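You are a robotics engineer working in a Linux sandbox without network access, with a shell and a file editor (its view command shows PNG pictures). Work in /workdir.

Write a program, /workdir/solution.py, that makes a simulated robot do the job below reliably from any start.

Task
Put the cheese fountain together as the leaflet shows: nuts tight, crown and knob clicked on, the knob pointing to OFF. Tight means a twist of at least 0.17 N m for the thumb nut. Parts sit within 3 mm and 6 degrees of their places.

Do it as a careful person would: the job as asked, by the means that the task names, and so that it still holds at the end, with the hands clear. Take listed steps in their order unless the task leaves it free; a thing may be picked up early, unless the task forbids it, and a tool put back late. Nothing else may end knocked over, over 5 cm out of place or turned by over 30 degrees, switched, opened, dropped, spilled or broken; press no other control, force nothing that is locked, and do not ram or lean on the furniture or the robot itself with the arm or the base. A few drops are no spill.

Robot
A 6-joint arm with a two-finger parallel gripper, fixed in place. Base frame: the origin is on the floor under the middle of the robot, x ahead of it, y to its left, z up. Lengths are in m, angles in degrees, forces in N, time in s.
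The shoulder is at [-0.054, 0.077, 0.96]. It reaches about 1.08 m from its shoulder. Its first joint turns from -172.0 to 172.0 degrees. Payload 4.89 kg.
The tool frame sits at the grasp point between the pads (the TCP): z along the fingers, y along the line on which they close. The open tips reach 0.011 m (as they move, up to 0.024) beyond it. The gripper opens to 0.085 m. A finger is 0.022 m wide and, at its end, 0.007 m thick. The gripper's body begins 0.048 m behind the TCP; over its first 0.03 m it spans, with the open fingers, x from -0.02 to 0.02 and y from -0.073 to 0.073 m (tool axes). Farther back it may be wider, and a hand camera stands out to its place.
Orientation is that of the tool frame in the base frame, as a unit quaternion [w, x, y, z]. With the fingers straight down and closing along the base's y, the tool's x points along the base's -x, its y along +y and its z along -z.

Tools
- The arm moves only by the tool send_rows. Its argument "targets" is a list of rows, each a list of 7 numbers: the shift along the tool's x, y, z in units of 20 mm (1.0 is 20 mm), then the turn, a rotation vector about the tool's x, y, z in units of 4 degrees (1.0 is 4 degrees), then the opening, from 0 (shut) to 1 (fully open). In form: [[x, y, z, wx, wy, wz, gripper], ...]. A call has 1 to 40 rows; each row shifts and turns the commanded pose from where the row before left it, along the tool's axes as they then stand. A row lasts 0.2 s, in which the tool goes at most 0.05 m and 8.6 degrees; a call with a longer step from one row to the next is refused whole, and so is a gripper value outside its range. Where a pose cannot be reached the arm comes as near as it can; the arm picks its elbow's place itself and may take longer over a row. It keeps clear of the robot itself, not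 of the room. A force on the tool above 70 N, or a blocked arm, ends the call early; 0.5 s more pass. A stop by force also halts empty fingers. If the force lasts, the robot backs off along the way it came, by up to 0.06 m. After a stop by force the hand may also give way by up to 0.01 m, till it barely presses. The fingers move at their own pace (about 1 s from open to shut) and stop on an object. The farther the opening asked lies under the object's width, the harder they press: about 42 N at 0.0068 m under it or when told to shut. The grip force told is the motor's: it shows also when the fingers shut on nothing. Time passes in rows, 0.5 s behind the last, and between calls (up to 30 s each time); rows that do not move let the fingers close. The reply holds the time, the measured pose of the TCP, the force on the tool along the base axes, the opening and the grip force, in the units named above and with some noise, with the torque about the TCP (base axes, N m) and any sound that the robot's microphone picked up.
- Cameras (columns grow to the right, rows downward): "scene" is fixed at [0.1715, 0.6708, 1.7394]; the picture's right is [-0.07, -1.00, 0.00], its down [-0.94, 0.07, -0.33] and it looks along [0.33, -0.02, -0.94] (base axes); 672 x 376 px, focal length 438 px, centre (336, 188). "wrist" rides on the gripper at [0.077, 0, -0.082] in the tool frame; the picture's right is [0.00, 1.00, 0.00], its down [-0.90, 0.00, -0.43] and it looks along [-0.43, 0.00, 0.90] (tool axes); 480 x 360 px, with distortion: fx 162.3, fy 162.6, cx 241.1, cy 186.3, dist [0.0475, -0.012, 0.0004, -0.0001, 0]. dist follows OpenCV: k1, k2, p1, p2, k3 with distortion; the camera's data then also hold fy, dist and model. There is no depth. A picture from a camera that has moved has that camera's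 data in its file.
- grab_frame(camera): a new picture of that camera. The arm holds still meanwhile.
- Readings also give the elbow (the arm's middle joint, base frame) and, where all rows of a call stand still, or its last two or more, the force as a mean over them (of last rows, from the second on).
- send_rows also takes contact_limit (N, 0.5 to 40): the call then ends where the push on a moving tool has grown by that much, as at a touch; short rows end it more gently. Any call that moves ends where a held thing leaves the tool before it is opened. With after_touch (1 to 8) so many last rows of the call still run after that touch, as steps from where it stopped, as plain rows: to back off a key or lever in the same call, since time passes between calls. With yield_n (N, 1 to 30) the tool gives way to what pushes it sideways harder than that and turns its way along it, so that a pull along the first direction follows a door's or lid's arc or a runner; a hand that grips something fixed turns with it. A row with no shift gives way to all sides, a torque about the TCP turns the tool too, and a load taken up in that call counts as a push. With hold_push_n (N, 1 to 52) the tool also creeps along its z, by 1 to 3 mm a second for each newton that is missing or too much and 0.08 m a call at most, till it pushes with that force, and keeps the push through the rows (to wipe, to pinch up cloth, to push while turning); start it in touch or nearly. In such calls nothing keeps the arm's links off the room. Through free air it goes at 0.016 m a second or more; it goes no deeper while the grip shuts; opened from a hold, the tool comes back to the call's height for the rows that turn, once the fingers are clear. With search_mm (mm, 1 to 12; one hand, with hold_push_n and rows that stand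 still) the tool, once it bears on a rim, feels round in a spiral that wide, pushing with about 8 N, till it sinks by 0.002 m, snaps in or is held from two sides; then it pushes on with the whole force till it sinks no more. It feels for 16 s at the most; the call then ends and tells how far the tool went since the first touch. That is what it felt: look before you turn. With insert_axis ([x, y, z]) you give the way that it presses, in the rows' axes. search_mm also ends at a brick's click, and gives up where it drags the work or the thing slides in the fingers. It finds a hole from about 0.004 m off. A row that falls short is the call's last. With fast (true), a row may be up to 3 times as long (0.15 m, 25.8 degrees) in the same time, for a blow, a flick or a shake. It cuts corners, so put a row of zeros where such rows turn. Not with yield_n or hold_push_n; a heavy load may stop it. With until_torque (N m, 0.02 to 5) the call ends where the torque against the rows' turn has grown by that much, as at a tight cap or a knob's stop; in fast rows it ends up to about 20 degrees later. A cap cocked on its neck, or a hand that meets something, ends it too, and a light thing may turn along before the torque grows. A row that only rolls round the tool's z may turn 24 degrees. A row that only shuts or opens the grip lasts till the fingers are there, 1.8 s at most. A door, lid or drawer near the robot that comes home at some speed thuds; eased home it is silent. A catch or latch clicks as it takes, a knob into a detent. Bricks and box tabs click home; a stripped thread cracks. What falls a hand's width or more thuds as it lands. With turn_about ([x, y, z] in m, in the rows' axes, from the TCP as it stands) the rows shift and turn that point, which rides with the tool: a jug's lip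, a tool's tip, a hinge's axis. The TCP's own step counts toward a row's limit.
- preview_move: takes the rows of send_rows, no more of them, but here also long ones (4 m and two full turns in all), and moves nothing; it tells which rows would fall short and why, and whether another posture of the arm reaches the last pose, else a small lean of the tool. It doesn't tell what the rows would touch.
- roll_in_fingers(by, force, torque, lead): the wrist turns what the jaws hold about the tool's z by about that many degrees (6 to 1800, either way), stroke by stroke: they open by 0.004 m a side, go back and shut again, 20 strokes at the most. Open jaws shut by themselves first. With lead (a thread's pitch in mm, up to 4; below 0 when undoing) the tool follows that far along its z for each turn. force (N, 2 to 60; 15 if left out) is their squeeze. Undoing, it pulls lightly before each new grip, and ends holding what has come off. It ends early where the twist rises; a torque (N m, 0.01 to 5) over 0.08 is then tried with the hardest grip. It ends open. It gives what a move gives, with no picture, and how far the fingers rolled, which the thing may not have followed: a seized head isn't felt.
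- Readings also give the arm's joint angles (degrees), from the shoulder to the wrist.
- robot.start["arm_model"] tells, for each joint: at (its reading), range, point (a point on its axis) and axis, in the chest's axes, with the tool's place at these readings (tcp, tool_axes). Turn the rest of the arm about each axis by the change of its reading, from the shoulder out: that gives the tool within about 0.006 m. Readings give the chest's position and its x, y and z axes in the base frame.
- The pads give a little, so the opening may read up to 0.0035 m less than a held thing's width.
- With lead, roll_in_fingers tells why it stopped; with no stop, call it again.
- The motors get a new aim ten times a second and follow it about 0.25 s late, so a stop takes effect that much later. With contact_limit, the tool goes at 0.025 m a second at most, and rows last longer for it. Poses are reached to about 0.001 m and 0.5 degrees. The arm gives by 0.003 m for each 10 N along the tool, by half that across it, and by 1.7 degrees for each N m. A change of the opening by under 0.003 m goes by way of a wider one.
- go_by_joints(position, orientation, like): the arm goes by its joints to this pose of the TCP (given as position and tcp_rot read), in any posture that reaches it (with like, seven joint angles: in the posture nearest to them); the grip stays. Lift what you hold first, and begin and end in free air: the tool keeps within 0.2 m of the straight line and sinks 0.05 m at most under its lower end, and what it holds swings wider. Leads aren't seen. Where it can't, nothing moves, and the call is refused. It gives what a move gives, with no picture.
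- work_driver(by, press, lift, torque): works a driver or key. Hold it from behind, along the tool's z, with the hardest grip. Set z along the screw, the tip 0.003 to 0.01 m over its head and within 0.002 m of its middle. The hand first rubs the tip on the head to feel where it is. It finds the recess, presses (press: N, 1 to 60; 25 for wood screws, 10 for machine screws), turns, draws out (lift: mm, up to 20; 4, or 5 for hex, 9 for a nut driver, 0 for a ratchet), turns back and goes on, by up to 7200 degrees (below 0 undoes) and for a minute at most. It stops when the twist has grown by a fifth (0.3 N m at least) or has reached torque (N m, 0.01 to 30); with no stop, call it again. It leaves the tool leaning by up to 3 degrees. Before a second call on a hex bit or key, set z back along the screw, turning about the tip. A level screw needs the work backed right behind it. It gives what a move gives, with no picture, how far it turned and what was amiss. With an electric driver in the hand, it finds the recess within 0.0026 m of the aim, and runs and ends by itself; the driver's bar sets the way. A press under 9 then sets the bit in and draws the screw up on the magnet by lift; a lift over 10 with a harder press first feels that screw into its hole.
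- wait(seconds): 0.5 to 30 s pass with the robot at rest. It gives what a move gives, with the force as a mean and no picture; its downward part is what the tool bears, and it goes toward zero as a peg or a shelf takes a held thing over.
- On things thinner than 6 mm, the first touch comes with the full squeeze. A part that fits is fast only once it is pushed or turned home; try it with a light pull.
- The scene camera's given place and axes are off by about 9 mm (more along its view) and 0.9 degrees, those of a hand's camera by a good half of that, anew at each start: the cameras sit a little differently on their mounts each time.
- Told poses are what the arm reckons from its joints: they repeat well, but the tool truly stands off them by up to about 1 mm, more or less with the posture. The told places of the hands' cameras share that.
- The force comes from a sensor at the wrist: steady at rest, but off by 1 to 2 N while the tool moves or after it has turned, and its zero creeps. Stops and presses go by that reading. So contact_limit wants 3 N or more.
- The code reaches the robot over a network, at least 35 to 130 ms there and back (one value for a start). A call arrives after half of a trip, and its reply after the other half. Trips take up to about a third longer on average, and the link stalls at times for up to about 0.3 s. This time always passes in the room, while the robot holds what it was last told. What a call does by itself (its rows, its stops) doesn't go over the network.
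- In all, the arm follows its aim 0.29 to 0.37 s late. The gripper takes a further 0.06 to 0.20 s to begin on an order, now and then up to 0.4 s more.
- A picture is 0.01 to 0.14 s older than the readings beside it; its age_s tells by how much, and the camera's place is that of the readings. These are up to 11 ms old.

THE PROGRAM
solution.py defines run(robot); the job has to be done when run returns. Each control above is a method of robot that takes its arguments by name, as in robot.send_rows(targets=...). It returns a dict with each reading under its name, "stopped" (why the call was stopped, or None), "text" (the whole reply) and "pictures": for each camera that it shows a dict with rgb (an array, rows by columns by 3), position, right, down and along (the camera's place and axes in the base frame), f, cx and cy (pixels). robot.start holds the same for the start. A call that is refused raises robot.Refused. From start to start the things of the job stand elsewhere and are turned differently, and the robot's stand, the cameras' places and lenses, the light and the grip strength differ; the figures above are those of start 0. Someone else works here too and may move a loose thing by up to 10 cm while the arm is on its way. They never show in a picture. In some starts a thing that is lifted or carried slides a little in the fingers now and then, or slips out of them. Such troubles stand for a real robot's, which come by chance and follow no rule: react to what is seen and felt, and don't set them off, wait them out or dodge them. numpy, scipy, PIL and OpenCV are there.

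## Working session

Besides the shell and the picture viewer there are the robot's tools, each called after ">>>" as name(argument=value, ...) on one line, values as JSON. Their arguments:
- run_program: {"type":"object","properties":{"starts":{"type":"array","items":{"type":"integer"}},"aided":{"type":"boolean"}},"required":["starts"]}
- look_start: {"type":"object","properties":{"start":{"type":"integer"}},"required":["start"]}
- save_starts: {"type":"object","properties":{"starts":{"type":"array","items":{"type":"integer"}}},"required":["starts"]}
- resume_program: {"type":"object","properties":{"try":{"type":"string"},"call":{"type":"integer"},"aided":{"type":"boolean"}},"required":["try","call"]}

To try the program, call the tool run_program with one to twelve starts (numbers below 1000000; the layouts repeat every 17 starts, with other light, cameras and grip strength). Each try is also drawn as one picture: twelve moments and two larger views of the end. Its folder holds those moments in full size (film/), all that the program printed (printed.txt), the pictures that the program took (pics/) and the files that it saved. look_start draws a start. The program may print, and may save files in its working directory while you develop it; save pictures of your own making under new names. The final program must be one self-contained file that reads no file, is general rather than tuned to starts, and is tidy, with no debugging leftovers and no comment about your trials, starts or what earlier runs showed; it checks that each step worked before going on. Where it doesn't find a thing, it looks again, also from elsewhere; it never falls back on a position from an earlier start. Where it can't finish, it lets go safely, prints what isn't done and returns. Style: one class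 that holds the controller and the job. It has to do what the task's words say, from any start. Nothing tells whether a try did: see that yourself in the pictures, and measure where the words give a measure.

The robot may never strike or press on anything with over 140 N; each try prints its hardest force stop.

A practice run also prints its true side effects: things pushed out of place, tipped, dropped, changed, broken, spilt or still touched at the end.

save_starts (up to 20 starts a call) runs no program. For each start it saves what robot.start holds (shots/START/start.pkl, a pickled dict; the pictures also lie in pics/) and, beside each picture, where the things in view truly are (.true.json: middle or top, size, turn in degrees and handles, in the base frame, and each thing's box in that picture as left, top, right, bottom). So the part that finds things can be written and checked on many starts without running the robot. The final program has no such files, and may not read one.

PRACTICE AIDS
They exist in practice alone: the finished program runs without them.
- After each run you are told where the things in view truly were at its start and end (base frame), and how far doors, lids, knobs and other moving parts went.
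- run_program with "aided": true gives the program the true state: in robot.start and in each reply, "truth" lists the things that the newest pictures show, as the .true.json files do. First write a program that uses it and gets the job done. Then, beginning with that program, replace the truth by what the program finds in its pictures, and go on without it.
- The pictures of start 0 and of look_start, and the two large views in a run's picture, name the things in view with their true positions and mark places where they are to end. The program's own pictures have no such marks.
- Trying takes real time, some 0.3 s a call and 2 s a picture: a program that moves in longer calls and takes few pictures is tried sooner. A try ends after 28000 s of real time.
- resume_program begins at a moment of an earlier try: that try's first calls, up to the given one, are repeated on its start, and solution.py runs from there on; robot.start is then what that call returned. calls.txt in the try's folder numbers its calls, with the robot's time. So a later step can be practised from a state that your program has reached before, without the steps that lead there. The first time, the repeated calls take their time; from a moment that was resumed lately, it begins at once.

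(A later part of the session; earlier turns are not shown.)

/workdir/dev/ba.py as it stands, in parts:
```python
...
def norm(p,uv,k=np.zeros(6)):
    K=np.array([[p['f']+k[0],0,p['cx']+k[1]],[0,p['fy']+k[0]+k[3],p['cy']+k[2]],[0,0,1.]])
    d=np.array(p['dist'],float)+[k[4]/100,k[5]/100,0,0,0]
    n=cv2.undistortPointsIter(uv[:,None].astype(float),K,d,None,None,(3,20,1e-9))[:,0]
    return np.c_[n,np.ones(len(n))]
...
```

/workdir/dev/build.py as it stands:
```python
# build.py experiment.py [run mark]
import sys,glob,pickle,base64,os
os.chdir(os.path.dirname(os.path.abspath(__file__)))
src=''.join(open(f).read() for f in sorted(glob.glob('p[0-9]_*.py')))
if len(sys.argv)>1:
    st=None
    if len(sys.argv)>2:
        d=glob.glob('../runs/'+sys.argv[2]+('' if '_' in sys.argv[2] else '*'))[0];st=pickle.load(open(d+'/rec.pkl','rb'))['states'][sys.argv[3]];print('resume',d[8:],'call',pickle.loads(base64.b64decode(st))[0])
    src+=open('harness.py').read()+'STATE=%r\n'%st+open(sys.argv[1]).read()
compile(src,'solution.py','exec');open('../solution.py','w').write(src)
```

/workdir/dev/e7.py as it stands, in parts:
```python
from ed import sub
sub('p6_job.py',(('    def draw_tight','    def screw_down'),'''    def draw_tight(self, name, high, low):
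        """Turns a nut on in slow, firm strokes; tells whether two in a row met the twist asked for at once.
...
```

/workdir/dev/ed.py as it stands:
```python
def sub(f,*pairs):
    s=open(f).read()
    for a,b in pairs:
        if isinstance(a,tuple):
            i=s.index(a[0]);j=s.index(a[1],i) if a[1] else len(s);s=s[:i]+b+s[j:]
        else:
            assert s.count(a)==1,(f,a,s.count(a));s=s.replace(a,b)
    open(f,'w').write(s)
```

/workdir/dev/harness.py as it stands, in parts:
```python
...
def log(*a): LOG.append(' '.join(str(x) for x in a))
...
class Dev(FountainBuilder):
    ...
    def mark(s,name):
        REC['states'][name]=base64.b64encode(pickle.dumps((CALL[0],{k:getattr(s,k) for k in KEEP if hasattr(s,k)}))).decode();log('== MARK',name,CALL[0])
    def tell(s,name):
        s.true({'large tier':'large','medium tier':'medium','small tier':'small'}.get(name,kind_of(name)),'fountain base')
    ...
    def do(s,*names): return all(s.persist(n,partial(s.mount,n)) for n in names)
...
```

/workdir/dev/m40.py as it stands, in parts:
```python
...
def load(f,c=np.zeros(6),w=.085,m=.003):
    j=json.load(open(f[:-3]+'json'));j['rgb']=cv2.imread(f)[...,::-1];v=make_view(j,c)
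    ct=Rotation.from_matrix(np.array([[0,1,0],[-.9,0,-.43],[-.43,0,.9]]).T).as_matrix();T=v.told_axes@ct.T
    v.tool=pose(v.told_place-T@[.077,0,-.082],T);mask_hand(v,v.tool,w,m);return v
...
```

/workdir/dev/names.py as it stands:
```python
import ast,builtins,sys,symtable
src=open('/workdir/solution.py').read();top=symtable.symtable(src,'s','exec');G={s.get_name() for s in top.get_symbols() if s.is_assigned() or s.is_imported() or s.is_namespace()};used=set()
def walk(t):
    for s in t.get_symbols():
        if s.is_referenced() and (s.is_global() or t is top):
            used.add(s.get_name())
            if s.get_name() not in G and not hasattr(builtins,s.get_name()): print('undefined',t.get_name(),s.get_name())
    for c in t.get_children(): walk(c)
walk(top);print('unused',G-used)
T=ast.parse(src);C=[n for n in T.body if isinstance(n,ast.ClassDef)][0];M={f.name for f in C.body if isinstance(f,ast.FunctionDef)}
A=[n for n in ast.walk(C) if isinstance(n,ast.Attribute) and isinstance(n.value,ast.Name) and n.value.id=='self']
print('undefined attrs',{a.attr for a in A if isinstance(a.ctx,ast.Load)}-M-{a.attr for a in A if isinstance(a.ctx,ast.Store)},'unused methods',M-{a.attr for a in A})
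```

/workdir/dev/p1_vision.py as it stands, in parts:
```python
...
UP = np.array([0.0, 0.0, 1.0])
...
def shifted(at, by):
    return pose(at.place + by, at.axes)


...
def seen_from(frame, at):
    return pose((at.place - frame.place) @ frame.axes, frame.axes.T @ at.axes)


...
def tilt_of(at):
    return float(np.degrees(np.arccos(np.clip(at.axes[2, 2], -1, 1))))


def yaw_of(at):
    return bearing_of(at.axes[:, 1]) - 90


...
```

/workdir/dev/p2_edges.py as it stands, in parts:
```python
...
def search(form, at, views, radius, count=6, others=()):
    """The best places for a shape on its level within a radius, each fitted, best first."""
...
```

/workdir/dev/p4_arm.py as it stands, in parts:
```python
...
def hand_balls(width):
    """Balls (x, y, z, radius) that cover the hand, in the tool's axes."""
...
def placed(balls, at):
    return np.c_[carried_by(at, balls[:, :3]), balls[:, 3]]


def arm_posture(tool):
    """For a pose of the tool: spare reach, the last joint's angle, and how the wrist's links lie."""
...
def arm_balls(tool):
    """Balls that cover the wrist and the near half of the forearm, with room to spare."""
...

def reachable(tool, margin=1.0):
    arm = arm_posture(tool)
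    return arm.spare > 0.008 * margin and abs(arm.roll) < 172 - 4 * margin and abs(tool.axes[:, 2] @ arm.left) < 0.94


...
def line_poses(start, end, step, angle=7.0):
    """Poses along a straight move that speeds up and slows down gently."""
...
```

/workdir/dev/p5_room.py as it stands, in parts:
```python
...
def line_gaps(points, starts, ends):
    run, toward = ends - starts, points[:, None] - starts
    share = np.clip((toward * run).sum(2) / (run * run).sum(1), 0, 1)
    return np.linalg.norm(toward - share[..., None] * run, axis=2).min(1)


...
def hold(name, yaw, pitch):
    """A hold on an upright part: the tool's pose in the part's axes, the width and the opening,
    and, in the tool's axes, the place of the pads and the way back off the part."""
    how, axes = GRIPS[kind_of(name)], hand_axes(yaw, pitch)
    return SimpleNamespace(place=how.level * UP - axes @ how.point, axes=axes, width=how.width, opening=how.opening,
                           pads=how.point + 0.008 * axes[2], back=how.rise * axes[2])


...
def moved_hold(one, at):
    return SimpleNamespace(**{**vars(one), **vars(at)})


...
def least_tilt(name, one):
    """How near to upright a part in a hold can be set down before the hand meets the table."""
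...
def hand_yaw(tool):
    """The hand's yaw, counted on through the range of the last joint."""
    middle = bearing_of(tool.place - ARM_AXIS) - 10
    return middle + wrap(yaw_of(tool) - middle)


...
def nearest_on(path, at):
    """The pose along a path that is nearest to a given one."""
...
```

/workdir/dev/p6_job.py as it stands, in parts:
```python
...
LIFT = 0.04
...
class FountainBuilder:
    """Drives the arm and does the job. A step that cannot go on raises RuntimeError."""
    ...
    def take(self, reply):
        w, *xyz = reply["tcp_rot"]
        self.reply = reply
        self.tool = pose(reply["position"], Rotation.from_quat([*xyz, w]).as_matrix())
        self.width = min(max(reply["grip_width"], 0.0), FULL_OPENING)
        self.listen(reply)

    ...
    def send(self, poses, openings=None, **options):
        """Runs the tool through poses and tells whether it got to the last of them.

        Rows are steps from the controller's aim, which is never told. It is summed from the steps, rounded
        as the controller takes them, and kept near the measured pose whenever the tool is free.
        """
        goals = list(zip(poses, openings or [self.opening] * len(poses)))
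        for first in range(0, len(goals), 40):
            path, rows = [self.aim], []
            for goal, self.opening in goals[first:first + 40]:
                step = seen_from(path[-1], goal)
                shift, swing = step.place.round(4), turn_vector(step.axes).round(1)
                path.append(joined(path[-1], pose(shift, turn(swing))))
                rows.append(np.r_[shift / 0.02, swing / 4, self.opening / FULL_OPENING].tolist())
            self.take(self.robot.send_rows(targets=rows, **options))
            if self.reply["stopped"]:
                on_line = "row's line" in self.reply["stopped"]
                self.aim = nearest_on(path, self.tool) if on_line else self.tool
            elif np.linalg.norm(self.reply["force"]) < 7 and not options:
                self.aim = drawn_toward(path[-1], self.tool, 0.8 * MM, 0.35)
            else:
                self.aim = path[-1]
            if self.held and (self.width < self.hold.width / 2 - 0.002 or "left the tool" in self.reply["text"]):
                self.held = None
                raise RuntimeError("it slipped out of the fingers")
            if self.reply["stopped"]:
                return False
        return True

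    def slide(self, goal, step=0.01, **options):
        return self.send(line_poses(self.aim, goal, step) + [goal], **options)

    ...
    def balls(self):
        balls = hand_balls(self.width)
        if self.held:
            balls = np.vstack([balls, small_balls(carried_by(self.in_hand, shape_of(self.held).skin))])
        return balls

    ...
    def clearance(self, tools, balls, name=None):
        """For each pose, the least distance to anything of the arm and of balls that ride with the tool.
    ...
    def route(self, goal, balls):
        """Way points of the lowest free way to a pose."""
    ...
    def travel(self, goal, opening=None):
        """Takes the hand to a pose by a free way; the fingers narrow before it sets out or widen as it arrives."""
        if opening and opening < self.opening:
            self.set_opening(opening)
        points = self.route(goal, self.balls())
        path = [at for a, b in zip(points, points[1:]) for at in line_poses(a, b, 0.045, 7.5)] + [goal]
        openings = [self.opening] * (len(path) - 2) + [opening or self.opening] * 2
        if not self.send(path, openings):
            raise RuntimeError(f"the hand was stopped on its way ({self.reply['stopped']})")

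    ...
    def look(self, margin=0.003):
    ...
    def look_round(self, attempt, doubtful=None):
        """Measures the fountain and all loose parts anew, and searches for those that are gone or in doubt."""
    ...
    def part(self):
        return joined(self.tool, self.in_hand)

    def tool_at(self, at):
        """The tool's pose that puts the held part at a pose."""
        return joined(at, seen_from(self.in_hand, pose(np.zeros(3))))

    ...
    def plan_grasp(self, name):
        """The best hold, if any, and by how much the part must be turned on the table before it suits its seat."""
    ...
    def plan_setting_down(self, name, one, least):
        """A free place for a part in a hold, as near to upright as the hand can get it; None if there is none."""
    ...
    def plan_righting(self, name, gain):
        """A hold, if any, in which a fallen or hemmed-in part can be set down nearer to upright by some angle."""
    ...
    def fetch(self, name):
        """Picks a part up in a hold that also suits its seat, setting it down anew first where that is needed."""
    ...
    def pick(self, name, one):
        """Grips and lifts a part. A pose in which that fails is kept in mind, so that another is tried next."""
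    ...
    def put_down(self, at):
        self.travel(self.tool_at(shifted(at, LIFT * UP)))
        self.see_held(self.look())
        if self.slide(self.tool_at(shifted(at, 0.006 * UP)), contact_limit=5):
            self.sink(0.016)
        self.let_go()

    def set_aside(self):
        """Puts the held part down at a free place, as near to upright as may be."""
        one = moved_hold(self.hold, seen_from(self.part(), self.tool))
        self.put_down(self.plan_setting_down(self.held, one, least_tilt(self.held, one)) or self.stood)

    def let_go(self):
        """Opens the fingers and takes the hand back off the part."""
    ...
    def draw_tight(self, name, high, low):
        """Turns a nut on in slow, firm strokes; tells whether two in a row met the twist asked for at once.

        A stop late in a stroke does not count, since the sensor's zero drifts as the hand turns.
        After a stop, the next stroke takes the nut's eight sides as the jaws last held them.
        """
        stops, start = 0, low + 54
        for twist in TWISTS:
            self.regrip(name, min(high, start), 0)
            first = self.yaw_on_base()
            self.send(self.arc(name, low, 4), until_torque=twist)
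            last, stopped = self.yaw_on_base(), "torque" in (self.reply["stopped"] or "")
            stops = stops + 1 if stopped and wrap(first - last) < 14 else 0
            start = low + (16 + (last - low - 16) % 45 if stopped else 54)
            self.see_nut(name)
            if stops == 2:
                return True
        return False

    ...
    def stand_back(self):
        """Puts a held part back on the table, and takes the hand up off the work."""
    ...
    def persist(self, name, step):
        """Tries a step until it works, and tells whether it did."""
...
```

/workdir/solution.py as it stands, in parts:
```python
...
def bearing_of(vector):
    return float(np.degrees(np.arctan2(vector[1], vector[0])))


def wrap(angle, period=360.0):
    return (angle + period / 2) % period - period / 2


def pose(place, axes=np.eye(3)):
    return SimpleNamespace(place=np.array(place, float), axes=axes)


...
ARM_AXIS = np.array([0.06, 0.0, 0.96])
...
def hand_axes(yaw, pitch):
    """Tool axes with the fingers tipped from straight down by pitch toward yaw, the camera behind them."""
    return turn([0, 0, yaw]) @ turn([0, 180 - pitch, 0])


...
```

```bash
cd /workdir/dev; ./T 037; cat > x16.py <<'E'
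def tip(s,name,how):
    global leaning,RELEASE_HEIGHT
    if how=='flip':
        old=leaning;leaning=lambda one,t:old(one,180-t)
        try:
            for k in range(2):
                one=s.plan_righting(name,-110)
                if not one: raise RuntimeError('no hold')
                s.pick(name,one);s.set_aside();s.stand_back();s.look_round(0,name)
                if tilt_of(s.things[name])>150: break
        finally: leaning=old
    else:
        one=s.plan_grasp(name)[0];s.pick(name,one);at=None
        for RELEASE_HEIGHT in (0.004,0.015,0.03,0.05,0.07):
            at=s.plan_setting_down(name,one,how)
            if at: break
        RELEASE_HEIGHT=0.004
        if not at: raise RuntimeError('no plan')
        s.travel(s.tool_at(shifted(at,0.05*UP)));s.slide(s.tool_at(at),contact_limit=5);s.hold.back=-0.04*UP;s.let_go();s.stand_back();s.look_round(0,name)
    log('TIPPED',name,how);s.mark('tipped %s'%name)
def right(s,name):
    def step(attempt):
        if attempt: s.stand_back();s.look_round(attempt,name)
        s.fetch(name);s.put_down(s.stood);s.look()
    r=s.do('knob') if name=='knob' else s.persist(name,step);log('RIGHTED',name,r);s.tell(name);s.stand_back()
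def experiment(s):
    s.persist('base',s.survey);p=s.things['tower'].place[:2]
    for name,how in PLANS[min(PLANS,key=lambda k:np.linalg.norm(p-k))]:
        for k in range(2):
            try: tip(s,name,how);break
            except (RuntimeError,KeyError) as e: log('TIPFAIL',name,e);s.stand_back();s.look_round(1,name)
        right(s,name)
ATTEMPTS=3
PLANS={(.698,.658):[('crown','flip'),('nut 1','flip'),('knob','flip')],
(.752,.69):[('bearing','flip'),('nut 2',88),('knob',75)],
(.529,.64):[('large tier','flip'),('crown','flip'),('knob','flip')],
(.639,.561):[('nut 1','flip'),('crown',100),('knob','flip')]}
E
python3 build.py x16.py
```

```text
-- 037_start316
RIGHT none knob 45|RIGHT knob tilt 83 w18 p7 least 45|STRAY knob s0.63,0,[519.,469.,749.]|T[0.519,0.469,0.749] tilt 0|T[0.407,0.674,0.789] tilt 0
```

>>> run_program(starts=[1003,3147,320,322], aided=true)

```text
start 1003: the program ran to its end; ended at 1184 s after 475 calls; force stops 0; side effects: none; picture: runs/038_start1003/film.png
truly, at the start (base frame, m): fountain base middle [0.465, 0.741, 0.789], turned -45.0 degrees; auger middle [0.667, 0.576, 0.839], turned -48.0 degrees; fountain tower middle [0.698, 0.658, 0.824], turned -42.0 degrees; large fountain tier middle [0.387, 0.94, 0.758], turned -45.0 degrees; medium fountain tier middle [0.265, 0.866, 0.756], turned -44.0 degrees; small fountain tier middle [0.279, 0.708, 0.755], turned -46.0 degrees; auger bearing middle [0.584, 0.477, 0.757], turned 8.0 degrees; thumb nut middle [0.494, 0.497, 0.751], turned 20.0 degrees; thumb nut middle [0.494, 0.563, 0.751], turned 146.0 degrees; fountain crown middle [0.583, 0.628, 0.753], turned -60.0 degrees; heat knob middle [0.383, 0.575, 0.749], turned -103.0 degrees
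truly, at the end (base frame, m): fountain base middle [0.465, 0.741, 0.789], turned -45.0 degrees; auger middle [0.667, 0.576, 0.839], turned -48.0 degrees; fountain tower middle [0.698, 0.658, 0.824], turned -42.0 degrees; large fountain tier middle [0.387, 0.94, 0.758], turned -45.0 degrees; medium fountain tier middle [0.265, 0.866, 0.756], turned -44.0 degrees; small fountain tier middle [0.279, 0.708, 0.755], turned -46.0 degrees; auger bearing middle [0.584, 0.477, 0.757], turned 8.0 degrees; thumb nut middle [0.494, 0.497, 0.751], turned 20.0 degrees; thumb nut middle [0.491, 0.591, 0.751], turned 177.0 degrees; fountain crown middle [0.194, 0.816, 0.753], turned -15.0 degrees; heat knob middle [0.389, 0.665, 0.789], turned -45.0 degrees; auger rest middle [0.667, 0.576, 0.754], turned -48.0 degrees; hot dip cup middle [0.6, 0.38, 0.774], turned 5.0 degrees; mild dip cup middle [0.665, 0.438, 0.774], turned 105.0 degrees; mild dip cup middle [0.723, 0.507, 0.774], turned 55.0 degrees; fountain leaflet middle [0.636, 0.965, 0.873], turned -48.0 degrees
truly, parts that move: mini oven timer dial turns from 0 (shut) to 270 (open) degrees: 0 at the start, 0 to 0 on the way, 0 at the end
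knob: it is not where it was

start 3147: the program ran to its end; ended at 933 s after 361 calls; force stops 0; side effects: none; picture: runs/038_start3147/film.png
truly, at the start (base frame, m): fountain base middle [0.471, 0.757, 0.789], turned -43.0 degrees; auger middle [0.636, 0.573, 0.839], turned -40.0 degrees; fountain tower middle [0.752, 0.69, 0.824], turned -145.0 degrees; large fountain tier middle [0.365, 0.956, 0.758], turned -39.0 degrees; medium fountain tier middle [0.212, 0.817, 0.756], turned -51.0 degrees; small fountain tier middle [0.28, 0.711, 0.755], turned -45.0 degrees; auger bearing middle [0.561, 0.538, 0.757], turned 129.0 degrees; thumb nut middle [0.613, 0.483, 0.751], turned 42.0 degrees; thumb nut middle [0.506, 0.505, 0.751], turned 162.0 degrees; fountain crown middle [0.589, 0.634, 0.753], turned 134.0 degrees; heat knob middle [0.443, 0.493, 0.749], turned -14.0 degrees
truly, at the end (base frame, m): fountain base middle [0.471, 0.757, 0.789], turned -43.0 degrees; auger middle [0.636, 0.573, 0.839], turned -40.0 degrees; fountain tower middle [0.752, 0.69, 0.824], turned -145.0 degrees; large fountain tier middle [0.365, 0.956, 0.758], turned -39.0 degrees; medium fountain tier middle [0.212, 0.817, 0.756], turned -51.0 degrees; small fountain tier middle [0.28, 0.711, 0.755], turned -45.0 degrees; auger bearing middle [0.491, 0.596, 0.757], turned 41.0 degrees; fountain crown middle [0.589, 0.634, 0.753], turned 134.0 degrees; heat knob middle [0.398, 0.678, 0.789], turned -42.0 degrees; auger rest middle [0.636, 0.573, 0.754], turned -40.0 degrees; mild dip cup middle [0.665, 0.438, 0.774], turned 105.0 degrees; mild dip cup middle [0.723, 0.507, 0.774], turned 55.0 degrees; fountain leaflet middle [0.621, 0.996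, 0.873], turned -44.0 degrees; hot dip cup middle [0.79, 0.568, 0.774], turned -45.0 degrees

start 320: the program ran to its end; ended at 720 s after 229 calls; force stops 0; side effects: none; picture: runs/038_start320/film.png
truly, at the start (base frame, m): fountain base middle [0.373, 0.7, 0.789], turned -45.0 degrees; auger middle [0.485, 0.497, 0.839], turned -10.0 degrees; fountain tower middle [0.529, 0.64, 0.824], turned 44.0 degrees; large fountain tier middle [0.245, 0.907, 0.758], turned -45.0 degrees; medium fountain tier middle [0.144, 0.804, 0.756], turned -45.0 degrees; small fountain tier middle [0.174, 0.652, 0.755], turned -36.0 degrees; auger bearing middle [0.433, 0.399, 0.757], turned -133.0 degrees; thumb nut middle [0.265, 0.564, 0.751], turned 109.0 degrees; thumb nut middle [0.079, 0.727, 0.751], turned 79.0 degrees; fountain crown middle [0.297, 0.468, 0.753], turned -64.0 degrees; heat knob middle [0.371, 0.431, 0.749], turned -168.0 degrees; hot dip cup middle [0.494, 0.345, 0.774], turned 5.0 degrees; tasting spoon middle [0.598, 0.272, 0.793], turned -45.0 degrees; tasting spoon middle [0.624, 0.245, 0.793], turned -45.0 degrees; tasting spoon middle [0.651, 0.218, 0.793], turned -45.0 degrees; tasting spoon middle [0.678, 0.192, 0.793], turned -45.0 degrees
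truly, at the end (base frame, m): fountain base middle [0.373, 0.7, 0.789], turned -45.0 degrees; auger middle [0.486, 0.497, 0.839], turned -11.0 degrees; fountain tower middle [0.529, 0.64, 0.824], turned 44.0 degrees; large fountain tier middle [0.411, 0.527, 0.763], turned 28.0 degrees; medium fountain tier middle [0.144, 0.804, 0.756], turned -45.0 degrees; small fountain tier middle [0.174, 0.652, 0.755], turned -36.0 degrees; auger bearing middle [0.433, 0.399, 0.757], turned -133.0 degrees; thumb nut middle [0.265, 0.564, 0.751], turned 109.0 degrees; fountain crown middle [0.277, 0.728, 0.753], turned 10.0 degrees; heat knob middle [0.34, 0.424, 0.749], turned -174.0 degrees; auger rest middle [0.486, 0.497, 0.754], turned -10.0 degrees; fountain leaflet middle [0.592, 0.895, 0.873], turned -53.0 degrees
truly, parts that move: mini oven timer dial turns from 0 (shut) to 270 (open) degrees: 0 at the start, 0 to 0 on the way, 0 at the end
large tier: there is no free way for the hand
large tier: there is no free way for the hand
large tier: there is no free way for the hand
           ~~~~~~~~~~~~^^
Refused: row 1 steps farther than a row can; nothing moved

start 322: the program ran to its end; ended at 1748 s after 671 calls; force stops 0; side effects: none; picture: runs/038_start322/film.png
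truly, at the start (base frame, m): fountain base middle [0.36, 0.65, 0.789], turned -46.0 degrees; auger middle [0.529, 0.426, 0.839], turned -63.0 degrees; fountain tower middle [0.639, 0.561, 0.824], turned -111.0 degrees; large fountain tier middle [0.261, 0.841, 0.758], turned -36.0 degrees; medium fountain tier middle [0.111, 0.73, 0.756], turned -44.0 degrees; small fountain tier middle [0.218, 0.545, 0.755], turned -44.0 degrees; auger bearing middle [0.523, 0.574, 0.757], turned -141.0 degrees; thumb nut middle [0.393, 0.457, 0.751], turned 167.0 degrees; thumb nut middle [0.325, 0.44, 0.751], turned -138.0 degrees; fountain crown middle [0.47, 0.494, 0.753], turned -62.0 degrees; heat knob middle [0.445, 0.387, 0.749], turned 117.0 degrees
truly, at the end (base frame, m): fountain base middle [0.36, 0.649, 0.789], turned -46.0 degrees; auger middle [0.529, 0.426, 0.839], turned -63.0 degrees; fountain tower middle [0.639, 0.561, 0.824], turned -111.0 degrees; large fountain tier middle [0.261, 0.841, 0.758], turned -36.0 degrees; medium fountain tier middle [0.111, 0.73, 0.756], turned -44.0 degrees; small fountain tier middle [0.218, 0.545, 0.755], turned -44.0 degrees; auger bearing middle [0.523, 0.574, 0.757], turned -141.0 degrees; thumb nut middle [0.21, 0.653, 0.751], turned 170.0 degrees; thumb nut middle [0.325, 0.44, 0.751], turned -138.0 degrees; fountain crown middle [0.383, 0.401, 0.753], turned -68.0 degrees; heat knob middle [0.283, 0.574, 0.789], turned -46.0 degrees; auger rest middle [0.529, 0.426, 0.754], turned -63.0 degrees; hot dip cup middle [0.494, 0.274, 0.774], turned 5.0 degrees; mild dip cup middle [0.559, 0.332, 0.774], turned 105.0 degrees; mild dip cup middle [0.617, 0.401, 0.774], turned 55.0 degrees; fountain leaflet middle [0.51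, 0.901, 0.873], turned -49.0 degrees
truly, parts that move: mini oven timer dial turns from 0 (shut) to 270 (open) degrees: 0 at the start, 0 to 0 on the way, 0 at the end
nut 1: it is nowhere to be seen
crown: it is nowhere to be seen
knob: it is not where it was
```

```bash
cd /workdir/dev; python3 build.py; cat > U <<'E'
#!/bin/bash
# U RUN: short account of strays and rightings
for d in /workdir/runs/$1_*; do echo "-- $(basename $d)"; W=170 /workdir/dev/L $(basename $d) | grep -E '^(TIP|STRAY|RIGHT|ERROR| TRUE)' | grep -vE 'fountain base|auger rest' | sed -E "s/\('[^']* (s0\.[0-9]*)',([0-9]*),.*/\1 t\2/; s/ TRUE.* tilt ([0-9]*).*/T\1/" | uniq | cut -c1-60 | paste -sd'|' | sed -E 's/(RIGHTED[^|]*)\|/\1\n/g' | cut -c1-900; done
E
chmod +x U; ./U 038
```

```text
-- 038_start1003
RIGHT crown tilt 0 w57 p42 least 70|STRAY crown s0.62 t0|T0|RIGHT crown tilt 0 w57 p42 least 70|STRAY crown s0.57 t0|T0|TIPPED crown flip|T0|RIGHTED crown True
T0|RIGHT nut 1 tilt 0 w24 p48 least 70|STRAY nut 1 s0.47 t89|T0|T90|RIGHT nut 1 tilt 89 w24 p18 least 15|STRAY nut 1 s0.49 t172|T0|T180|TIPPED nut 1 flip|RIGHT nut 1 tilt 172 w24 p46 least 75|STRAY nut 1 s0.47 t90|T0|T90|RIGHT nut 1 tilt 90 w24 p17 least 15|STRAY nut 1 s0.62 t0|T0|RIGHTED nut 1 True
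T0|RIGHT knob tilt 0 w29 p48 least 70|T112|STRAY knob s0.56 t87|T84|RIGHT knob tilt 87 w29 p21 least 10|STRAY knob s0.62 t180|T180|TIPPED knob flip|RIGHT knob tilt 180 w29 p48 least 70|ERROR knob it is not where it was|T180|STRAY knob s0.62 t180|T180|RIGHT knob tilt 180 w29 p48 least 70|T180|STRAY knob s0.57 t84|T84|RIGHT knob tilt 84 w29 p38 least 10|STRAY knob s0.59 t0|T0|RIGHTED knob True
T0
-- 038_start3147
RIGHT bearing tilt 0 w15 p54 least 65|STRAY bearing s0.45 t112|T111|RIGHT bearing tilt 112 w35 p2 least 0|STRAY bearing s0.62 t179|T180|TIPPED bearing flip|RIGHT bearing tilt 179 w35 p55 least 65|STRAY bearing s0.48 t64|T63|RIGHT bearing tilt 64 w15 p14 least 0|T39|STRAY bearing s0.62 t0|T0|RIGHTED bearing True
T0|STRAY nut 2 s0.52 t90|T90|T0|TIPPED nut 2 88|RIGHT nut 2 tilt 90 w24 p30 least 0|STRAY nut 2 s0.62 t0|T0|RIGHTED nut 2 True
T0|STRAY knob s0.55 t88|T90|TIPPED knob 75|RIGHT knob tilt 88 w29 p28 least 0|STRAY knob s0.61 t0|T0|RIGHTED knob True
T0
-- 038_start320
RIGHT large tier tilt 0 w55 p36 least 65|STRAY large tier s0.58 t8|T8|STRAY crown False|T0|STRAY knob False|T0|RIGHT large tier tilt 8 w55 p36 least 60|STRAY large tier s0.60 t180|T180|STRAY crown s0.59 t0|T0|STRAY knob s0.59 t0|T0|TIPPED large tier flip|RIGHT large tier tilt 180 w2 p55 least 40|T178|ERROR large tier there is no free way for the hand|T178|ERROR large tier there is no free way for the hand|T178|ERROR large tier there is no free way for the hand|T178|RIGHTED large tier False
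T178|RIGHT crown tilt 0 w57 p48 least 65
-- 038_start322
RIGHT nut 1 tilt 0 w24 p48 least 70|STRAY nut 1 s0.51 t91|T90|T0|RIGHT nut 1 tilt 91 w24 p11 least 15|STRAY nut 1 s0.52 t180|T180|T0|TIPPED nut 1 flip|RIGHT nut 1 tilt 180 w24 p66 least 70|STRAY nut 1 s0.43 t94|T90|T0|RIGHT nut 1 tilt 94 w24 p15 least 35|STRAY nut 1 s0.42 t91|T90|T0|RIGHT nut 1 tilt 91 w24 p18 least 30|STRAY nut 1 s0.45 t89|T90|T0|RIGHT nut 1 tilt 89 w24 p13 least 35|STRAY nut 1 False|T90|T0|ERROR nut 1 it is nowhere to be seen|T90|T0|STRAY nut 1 s0.38 t91|T90|T0|RIGHT nut 1 tilt 91 w24 p28 least 20|STRAY nut 1 s0.60 t0|T0|RIGHTED nut 1 True
T0|STRAY crown False|T77|TIPPED crown 100|ERROR crown it is nowhere to be seen|T77|STRAY crown s0.36 t77|T77|RIGHT crown tilt 77 w57 p23 least 0|STRAY crown s0.56 t0|T0|RIGHTED crown True
T0|RIGHT knob tilt 0 w29 p42 least 75|STRAY knob s0.50 t91|T90|RIGHT knob tilt 91 w29 p13 least 35|STRAY knob s0.64 t180|T180|TIPPED knob flip|RIGHT knob tilt 180 w29 p48 least 70|ERROR knob it is not where it was|T180|STRAY knob s0.64 t180|T180|RIGHT knob tilt 180 w29 p48 least 70|STRAY knob s0.51 t91|T90|RIGHT knob tilt 91 w29 p39 least 15|STRAY knob s0.59 t0|T0|RIGHTED knob True
T0
```

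```bash
cd /workdir/dev; for r in 038_start1003 038_start322; do W=130 ./L $r | grep -B5 -A1 "ERROR knob it is not"; done; W=150 ./L 038_start320 | tail -n 32 | grep -v '^ *[~^]*$' | grep -E "^#|File.*solution" | cut -c1-140; cat > m42.py <<'E'
import sys,glob,pickle,base64,time
exec(''.join(open(f).read() for f in sorted(glob.glob('p[0-9]_*.py'))))
np.set_printoptions(precision=3,suppress=True,linewidth=200)
st=pickle.load(open('../runs/038_start320/rec.pkl','rb'))['states']
k=[k for k in st if k.startswith('error')][0];print(k)
s=FountainBuilder.__new__(FountainBuilder);s.__dict__.update(pickle.loads(base64.b64decode(st[k]))[1]);s.tool=s.aim;s.width=.002
one = moved_hold(s.hold, seen_from(s.part(), s.tool));at=s.plan_setting_down(s.held, one, least_tilt(s.held, one))
g=s.tool_at(shifted(at,LIFT*UP))
for t in (s.aim,g): a=arm_posture(t);print(seen_from(s.room,t).place,tilt_of(t),yaw_of(t),hand_yaw(t),a.roll,a.spare,t.axes[:,2]@a.left,s.clearance([t],s.balls()))
print([(round(arm_posture(p).roll),reachable(p,.25)*1) for p in line_poses(s.aim,g,.05,20)])
E
python3 m42.py
```

```text
#355 897s travel<pick 22 [528.4 522.2 801.4] F [-4.0,-1.6,-4.3] T [0.55,-0.61,-0.3] w43.3 g0 
 fit confirm knob [356] [559.7 552.4 759.9] t[0.5 0.4] y-180.0 s0.53 d [-0.1 0. -1.8]
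 fit confirm knob [356] [560. 552.7 759.8] t[0.7 0.6] y-180.0 s0.53 d [0.3 0.3 -0.2]
#357 900s slide<pick 8 {'cl': 4} [553.5 546.1 769.] F [0.3,-0.1,0.1] T [-0.02,0.04,0.02] w43.3 g0 
 fit confirm knob [358] [559.1 551.7 759.1] t[-2.8 -2.8] y-180.0 s0.19 d [-0.9 -0.9 -0.7]
ERROR knob it is not where it was
 TRUE fountain base [0.465,0.741,0.789] yaw -45.0 tilt 0 [0.74,0.838]
#550 1446s travel<pick 18 [359.8 479.1 799.2] F [1.3,-0.7,1.3] T [-0.13,0.05,0.11] w43.2 g0 
 fit confirm knob [551] [385. 513.9 759.2] t[0.3 1.5] y-180.0 s0.51 d [-0.3 -0.4 -0.7]
 fit confirm knob [551] [385.1 513.9 759.3] t[0.5 2.3] y-180.0 s0.51 d [0. -0. 0.1]
#552 1449s slide<pick 8 {'cl': 4} [380.1 506.4 768.3] F [-0.7,-0.2,-0.5] T [0.08,-0.1,-0.07] w43.2 g0 
 fit confirm knob [553] [384.9 513.1 757.8] t[-2.6 -2.7] y-179.9 s0.26 d [-0.2 -0.8 -1.4]
ERROR knob it is not where it was
 TRUE fountain base [0.36,0.65,0.789] yaw -46.0 tilt 0 [0.74,0.838]
 File "solution.py",line 1230,in look_round
 File "solution.py",line 1876,in find_stray
 File "solution.py",line 1289,in find_stray
 File "solution.py",line 1314,in look_closely
 File "solution.py",line 1141,in travel
 File "solution.py",line 1858,in send
 File "solution.py",line 1068,in send
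 File "solution.py",line 1809,in f
error185
[-0.19  -0.082  0.082] 125.48078819220103 69.20179077585951 69.20179077585951 -33.44307015199132 0.45161925746003423 -0.5113494682037796 [0.027]
[-0.078  0.128  0.143] 107.88019940041923 -139.22343927953324 220.77656072046676 160.4123670269498 0.1909338395690655 -0.8895179524261675 [0.004]
[(-38, np.int64(1)), (-48, np.int64(1)), (-63, np.int64(1)), (-78, np.int64(1)), (-94, np.int64(1)), (-111, np.int64(1)), (-130, np.int64(1)), (-152, np.int64(1)), (-175, np.int64(0)), (168, np.int64(1)), (160, np.int64(1))]
```

```bash
cd /workdir/dev; grep -c "def experiment" ../solution.py; grep -E "^#" ../runs/038_start320/log.txt | tail -n 3 | cut -c1-330; python3 - <<'E'
import glob,pickle
exec(''.join(open(f).read() for f in sorted(glob.glob('p[0-9]_*.py'))))
r=pickle.load(open('../runs/038_start320/rec.pkl','rb'))['text'];print(r[max(r)][:500])
def new(tool):
    guess=bearing_of(tool.place-ARM_AXIS)-arm_posture(tool).roll
    return guess+wrap(yaw_of(tool)-guess),wrap(yaw_of(tool)-guess)
for pitch in (0,12,35,50,60,72,80):
    n=d=0;worst=0
    for p in ((.3,.5,.8),(.48,.75,.9),(.2,.8,.8),(.7,.5,.85)):
        for y in range(0,360,3):
            t=pose(p,hand_axes(y,pitch))
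            if reachable(t): n+=1;d+=abs(new(t)[0]-hand_yaw(t))>1;worst=max(worst,abs(new(t)[1]))
    print(pitch,n,d,round(worst))
E
```

```text
0
#224 692s travel<look_round 35  [214.8 723.4 851. ] F [0.3, 0.3, -0.7] T [0.0, -0.08, -0.04] w84.8 g0  {'out of reach, approached as far as the arm can': "row 2 (row 2: the arm would meet the robot's body; short by 0.007 m and 0.0 degrees)"}
#226 693s travel<look_round 20  [214.8 723.4 850.9] F [0.2, -0.1, -0.5] T [0.0, -0.04, 0.0] w84.8 g0  {'out of reach, approached as far as the arm can': "row 1 (row 1: the arm would meet the robot's body; short by 0.003 m and 2.0 degrees)"}
#228 719s travel<look_closely 40  [214.8 723.4 850.9] F [-0.1, 0.0, -0.4] T [0.01, -0.06, -0.01] w84.8 g0  {'out of reach, approached as far as the arm can': "row 1 (row 1: the arm would meet the robot's body; short by 0.006 m and 0.0 degrees)"}
t: 719.4
position: [0.2148, 0.7234, 0.8509]
tcp_rot: [-0.031, 0.857, 0.05, 0.511]
force: [-0.1, 0.0, -0.4]
wrist_torque: [0.01, -0.06, -0.01]
grip_width: 0.0848
grasp_force: 0.1
joint angles: [83.6, 52.1, 0.0, 86.3, 161.4, 148.9, -116.1]
elbow: [0.0899, 0.3339, 1.221]
out of reach, approached as far as the arm can: row 1 (row 1: the arm would meet the robot's body; short by 0.006 m and 0.0 degrees)
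joints allow a turn about the tool's z of: [0.0, 0.0]
chest position: [-0.0001, 0.0001, 0.96]
ches
0 448 0 14
12 424 0 20
35 344 0 33
50 318 0 44
60 303 0 54
72 236 0 70
80 172 0 85
```

```bash
cd /workdir/dev; grep -c "out of reach" ../runs/*/log.txt | grep -v ":0"; grep -ho "out of reach[^(]*([^;]*;" ../runs/*/log.txt | sed -E 's/.*\(row [0-9]+: //' | sort | uniq -c; cat > m43.py <<'E'
import glob,pickle,re
exec(''.join(open(f).read() for f in sorted(glob.glob('p[0-9]_*.py'))))
np.set_printoptions(precision=3,suppress=True,linewidth=200)
def selfgap(t):
    h=placed(hand_balls(.085),t);h=h[hand_balls(.085)[:,2]>-0.14];a=arm_balls(t)[6:]
    d=line_gaps(h[:,:3],a[:1,:3],a[-1:,:3])-h[:,3];return d.min(),hand_balls(.085)[d.argmin()]
rows=[]
for f in sorted(glob.glob('../runs/0[123]*/rec.pkl')):
    try: r=pickle.load(open(f,'rb')).get('text',{})
    except Exception: continue
    for c,x in r.items():
        g=lambda k:eval(re.search(k+r': (\[.*?\])',x)[1])
        w,*q=g('tcp_rot');t=pose(g('position'),Rotation.from_quat([*q,w]).as_matrix())
        if tilt_of(t)<140 or "robot's body" in x: rows.append((*selfgap(t),"robot's body" in x,f[8:-8],c,g('joint angles')[3:],round(float(t.axes[:,2]@arm_posture(t).left),2),round(180-tilt_of(t))))
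rows.sort(key=lambda r:r[0]);seen=set()
for r in rows:
    if (r[3],r[2]) not in seen and (len(seen)<10 or r[2]): seen.add((r[3],r[2]));print(round(r[0],3),*r[1:])
E
python3 m43.py
```

```text
../runs/021_start9/log.txt:1
../runs/025_start46/log.txt:6
../runs/025_start50/log.txt:59
../runs/036_start322/log.txt:4
../runs/038_start1003/log.txt:5
../runs/038_start320/log.txt:11
     14 joint 3 at its end (1 is at the shoulder);
     32 joint 3, 6 at its end (1 is at the shoulder);
     20 joint 6 at its end (1 is at the shoulder);
     20 the arm would meet the robot's body;
0.019 [ 0.     0.    -0.27   0.039] False 036_start316 51 [68.0, 71.5, 159.5, -35.4] -0.94 77
0.034 [ 0.     0.    -0.27   0.039] False 036_start320 41 [96.2, 94.2, 155.5, -51.8] -0.91 70
0.045 [ 0.     0.    -0.27   0.039] False 038_start320 141 [95.8, 115.5, 155.6, -61.4] -0.91 68
0.046 [ 0.     0.    -0.27   0.039] False 036_start3147 39 [82.3, 98.5, 157.2, -61.9] -0.92 70
0.051 [ 0.     0.    -0.27   0.039] False 038_start322 75 [108.5, 119.9, 145.4, -63.0] -0.82 58
0.051 [ 0.     0.    -0.27   0.039] False 038_start3147 232 [62.0, 93.5, 140.8, -56.9] -0.78 56
0.059 [-0.007  0.061 -0.085  0.007] True 036_start322 48 [113.1, 193.1, 154.1, -127.9] -0.9 69
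0.059 [-0.007  0.061 -0.085  0.007] False 036_start322 41 [112.8, 199.3, 153.5, -129.4] -0.9 69
0.064 [ 0.007  0.061 -0.085  0.007] False 036_start18 106 [105.3, 169.1, 151.9, -102.4] -0.88 63
0.067 [ 0.007  0.061 -0.085  0.007] True 038_start320 214 [86.3, 162.0, 148.9, -116.1] -0.86 62
0.068 [-0.007  0.061 -0.085  0.007] True 038_start1003 44 [89.9, 175.6, 148.1, -127.7] -0.85 63
```

```bash
cd /workdir/dev; python3 - <<'E'
from ed import sub
import glob
def where(t): return [f for f in glob.glob('p[0-9]_*.py') if t in open(f).read()][0]
old='''    return arm.spare > 0.008 * margin and abs(arm.roll) < 172 - 4 * margin and abs(tool.axes[:, 2] @ arm.left) < 0.94
'''
sub(where(old),('''def reachable(tool, margin=1.0):
''','''def reachable(tool, margin=1.0):
    """Whether the arm's length and its last joint allow a pose, without folding the hand onto the forearm."""
'''),(old,'''    return (arm.spare > 0.008 * margin and abs(arm.roll) < 172 - 4 * margin
            and 0.03 * margin - 0.83 < tool.axes[:, 2] @ arm.left < 0.94)
'''))
old='''    middle = bearing_of(tool.place - ARM_AXIS) - 10
    return middle + wrap(yaw_of(tool) - middle)
'''
sub(where(old),(old,'''    rough = bearing_of(tool.place - ARM_AXIS) - arm_posture(tool).roll
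    return rough + wrap(yaw_of(tool) - rough)
'''))
sub('p6_job.py',
('''        self.reply = reply
''','''        self.reply = reply
        self.stopped = reply.get("stopped") or ("out of reach" if "out of reach" in reply.get("text", "") else "")
'''),
('''            if self.reply["stopped"]:
                on_line = "row's line" in self.reply["stopped"]
                self.aim = nearest_on(path, self.tool) if on_line else self.tool
''','''            if self.stopped:
                self.aim = nearest_on(path, self.tool) if "row's line" in self.stopped else self.tool
'''),
('''            if self.reply["stopped"]:
                return False
''','''            if self.stopped:
                return False
'''),
('''"torque" in (self.reply["stopped"] or "")''','''"torque" in self.stopped'''))
s=open('p6_job.py').read().replace("{self.reply['stopped']}","{self.stopped}");open('p6_job.py','w').write(s)
E
grep -n 'stopped"\]' p*.py; cat >> m42.py <<'E'
try: print('route',[(round(hand_yaw(p)),round(p.place[2],2)) for p in s.route(g,s.balls())])
except RuntimeError as e: print(e)
E
python3 m42.py 2>&1 | cut -c1-200; python3 build.py; python3 names.py; head -c 900 dry2.py; cat D
```

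```text
error185
[-0.19  -0.082  0.082] 125.48078819220103 69.20179077585951 69.20179077585951 -33.44307015199132 0.45161925746003423 -0.5113494682037796 [0.027]
[-0.198 -0.152  0.143] 107.88019940041923 -139.22343927953324 -139.22343927953324 141.00470520234907 0.45042743436302235 -0.7190724599729068 [0.02]
[(-39, np.int64(1)), (-51, np.int64(1)), (-68, np.int64(1)), (-86, np.int64(1)), (-106, np.int64(1)), (-126, np.int64(1)), (-148, np.int64(1)), (-171, np.int64(0)), (165, np.int64(1)), (149, np.int64(
route [(69, np.float64(0.82)), (69, np.float64(0.94)), (-35, np.float64(0.94)), (-139, np.float64(0.94)), (-139, np.float64(0.88))]
unused {'run'}
undefined attrs set() unused methods {'build', '__init__'}
from dry import *
rng=np.random.default_rng(int(sys.argv[1]));t0=time.time();n=bad=0
while time.time()-t0<float(sys.argv[2]):
    st=int(rng.integers(17));s=layout(st);name=list(SEATS)[rng.integers(1,10)]
    for k in SEATS:
        if k==name: break
        s.things[k]=s.seat_of(k);s.done.append(k)
    at=shifted(s.things[name],rng.uniform(.04,.1)*heading(rng.uniform(0,360)));loc=seen_from(s.room,at).place
    sk=small_balls(carried_by(at,shape_of(name).skin));L=(sk[:,:3]-s.room.place)@s.room.axes
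    del s.things[name]
    if s.gaps(sk).min()<0.004 or L[:,0].min()<-0.26 or L[:,1].max()>0.315 or L[:,1].min()<-0.4 or np.linalg.norm(seen_from(s.things['base'],at).place)<0.09 or (loc[0]>seen_from(s.room,s.things['leaflet 1']).place[0] and loc[1]>-.2): continue
    if any(np.linalg.norm((at.place-o.place)[:2])<footprint(k) for k,o in s.things.items() if shape_of(k).lathes): continue
    s.t#!/bin/bash
cd /workdir/dev; export OMP_NUM_THREADS=1 OPENBLAS_NUM_THREADS=1; (python3 dry.py 0 1 2 3 4 5 6 7 8 > /tmp/a.txt 2>&1 &  python3 dry.py 9 10 11 12 13 14 15 16 > /tmp/b.txt 2>&1; wait); cat /tmp/a.txt /tmp/b.txt | cut -c1-330
```

```bash
cd /workdir/dev; python3 - <<'E'
from ed import sub
sub('p6_job.py',('''        self.put_down(self.plan_setting_down(self.held, one, least_tilt(self.held, one)) or self.stood)
''','''        at = self.plan_setting_down(self.held, one, least_tilt(self.held, one)) or self.stood
        self.failed.append(self.tool_at(at))
        self.put_down(at)
        self.failed.pop()
'''))
E
python3 build.py; awk 'length>120' ../solution.py; timeout 550 ./D | cut -c1-250
```

```text
0 survey 50 to(9>6,45|50,25,16,16) nu(5>30,35|6,21,10,5 R96) nu(5>-30,35|6,8,10,5 R57) be(-1>18,22|21,22,15,4) kn(-28>30,12|6,22,10,5) round 21 7s
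1 survey 58 to(42>-24,45|51,21,16,16) nu(-1>30,35|6,23,10,5 R117) nu(11>-30,35|6,6,10,5 R84) be(-5>12,22|21,22,15,4) kn(-61>30,12|2,11,10,5) round 21 7s
2 survey 56 to(-45>56,45|50,20,16,16) nu(-20>32,35|6,16,10,5 R90) nu(3>-27,35|6,9,10,5 R54) be(0>14,22|21,22,15,4) kn(25>-3,12|6,20,14,6) round 36 10s
3 survey 50 to(26>-54,45|20,21,4,16) nu(-6>30,35|6,16,10,5 R96) nu(22>-30,35|6,5,10,5 R57) be(5>17,22|21,22,15,4) kn(41>-18,12|6,21,13,6) round 21 7s
4 survey 58 to(6>12,45|50,25,16,16) nu(29>30,35|6,21,10,5 R96) nu(8>-30,35|6,7,10,5 R57) be(13>17,22|21,22,15,4) kn(29>12,12|6,21,14,6) round 21 8s
5 survey 50 to(-29>37,45|38,23,-4,16) nu(10>31,35|6,20,10,5 R141) nu(11>-29,35|6,9,10,5 R102) be(-3>13,22|21,22,15,4) kn(5>1,12|6,21,14,6) round 25 11s
6 survey 61 to(-10>24,45|50,25,16,16) nu(28>30,35|6,23,10,5 R93) nu(13>-30,35|6,7,10,5 R54) be(5>18,22|21,22,15,4) kn(-98>30,12|6,22,10,5) round 31 7s
7 survey 50 to(-24>42,45|48,20,16,16) nu(14>30,35|6,10,10,5 R96) nu(11>-30,35|6,10,10,5 R57) be(6>18,22|21,22,15,4) kn(-50>30,12|6,22,10,5) round 21 7s
8 survey 58 to(-38>36,45|52,22,16,16) nu(14>30,35|6,21,10,5 R78) nu(5>-30,35|6,6,10,5 R57) be(2>6,22|21,22,15,4) kn(-62>30,12|6,21,10,5) round 21 7s
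9 survey 50 to(-10>24,45|50,25,4,16) nu(24>30,35|6,21,10,5 R117) nu(7>-30,35|6,7,10,5 R84) be(-9>12,22|21,22,15,4) kn(-25>30,12|6,21,10,5) round 21 8s
10 survey 55 to(-43>56,45|50,21,16,16) nu(23>26,35|6,6,10,5 R93) nu(4>-33,35|6,8,10,5 R48) be(18>14,22|21,22,15,4) kn(90>-33,12|6,20,10,5) round 39 7s
11 survey 50 to(32>-24,45|50,25,16,16) nu(13>30,35|6,21,10,5 R96) nu(16>-30,35|6,5,10,5 R75) be(-9>12,22|21,22,15,4) kn(-156>30,12|6,20,10,5) round 21 7s
12 survey 59 to(9>-3,45|54,20,16,16) nu(-9>26,35|6,23,10,5 R117) nu(-4>-33,35|6,10,10,5 R87) be(-8>8,22|21,22,15,4) kn(-64>26,12|6,21,10,5) round 31 7s
13 survey 58 to(21>-12,45|51,20,16,16) nu(14>30,35|6,21,10,5 R117) nu(3>-30,35|6,9,10,5 R84) be(-28>11,22|21,22,15,4) kn(1>12,12|6,20,14,6) round 21 8s
14 survey 53 to(-31>60,45|46,25,16,16) nu(28>29,35|6,20,10,5 R135) nu(46>-30,35|6,5,10,5 R81) be(2>18,22|21,22,15,4) kn(-93>30,12|6,20,10,5) round 21 8s
15 survey 58 to(2>6,45|50,25,16,16) nu(10>30,35|6,20,10,5 R117) nu(-1>-30,35|6,8,10,5 R84) be(1>11,22|21,22,15,4) kn(-1>18,12|6,20,13,6) round 21 7s
16 survey 51 to(-23>42,45|50,25,16,16) nu(8>29,35|6,20,10,5 R144) nu(16>-30,35|6,8,10,5 R105) sm(14>18,35|20,11,5,11) be(31>17,22|20,22,15,4) kn(132>-30,12|6,20,10,5) round 21 8s
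```

```bash
cd /workdir/dev; python3 build.py; cp ../solution.py final_v3.py; grep -c "def experiment" ../solution.py
```

```text
0
```

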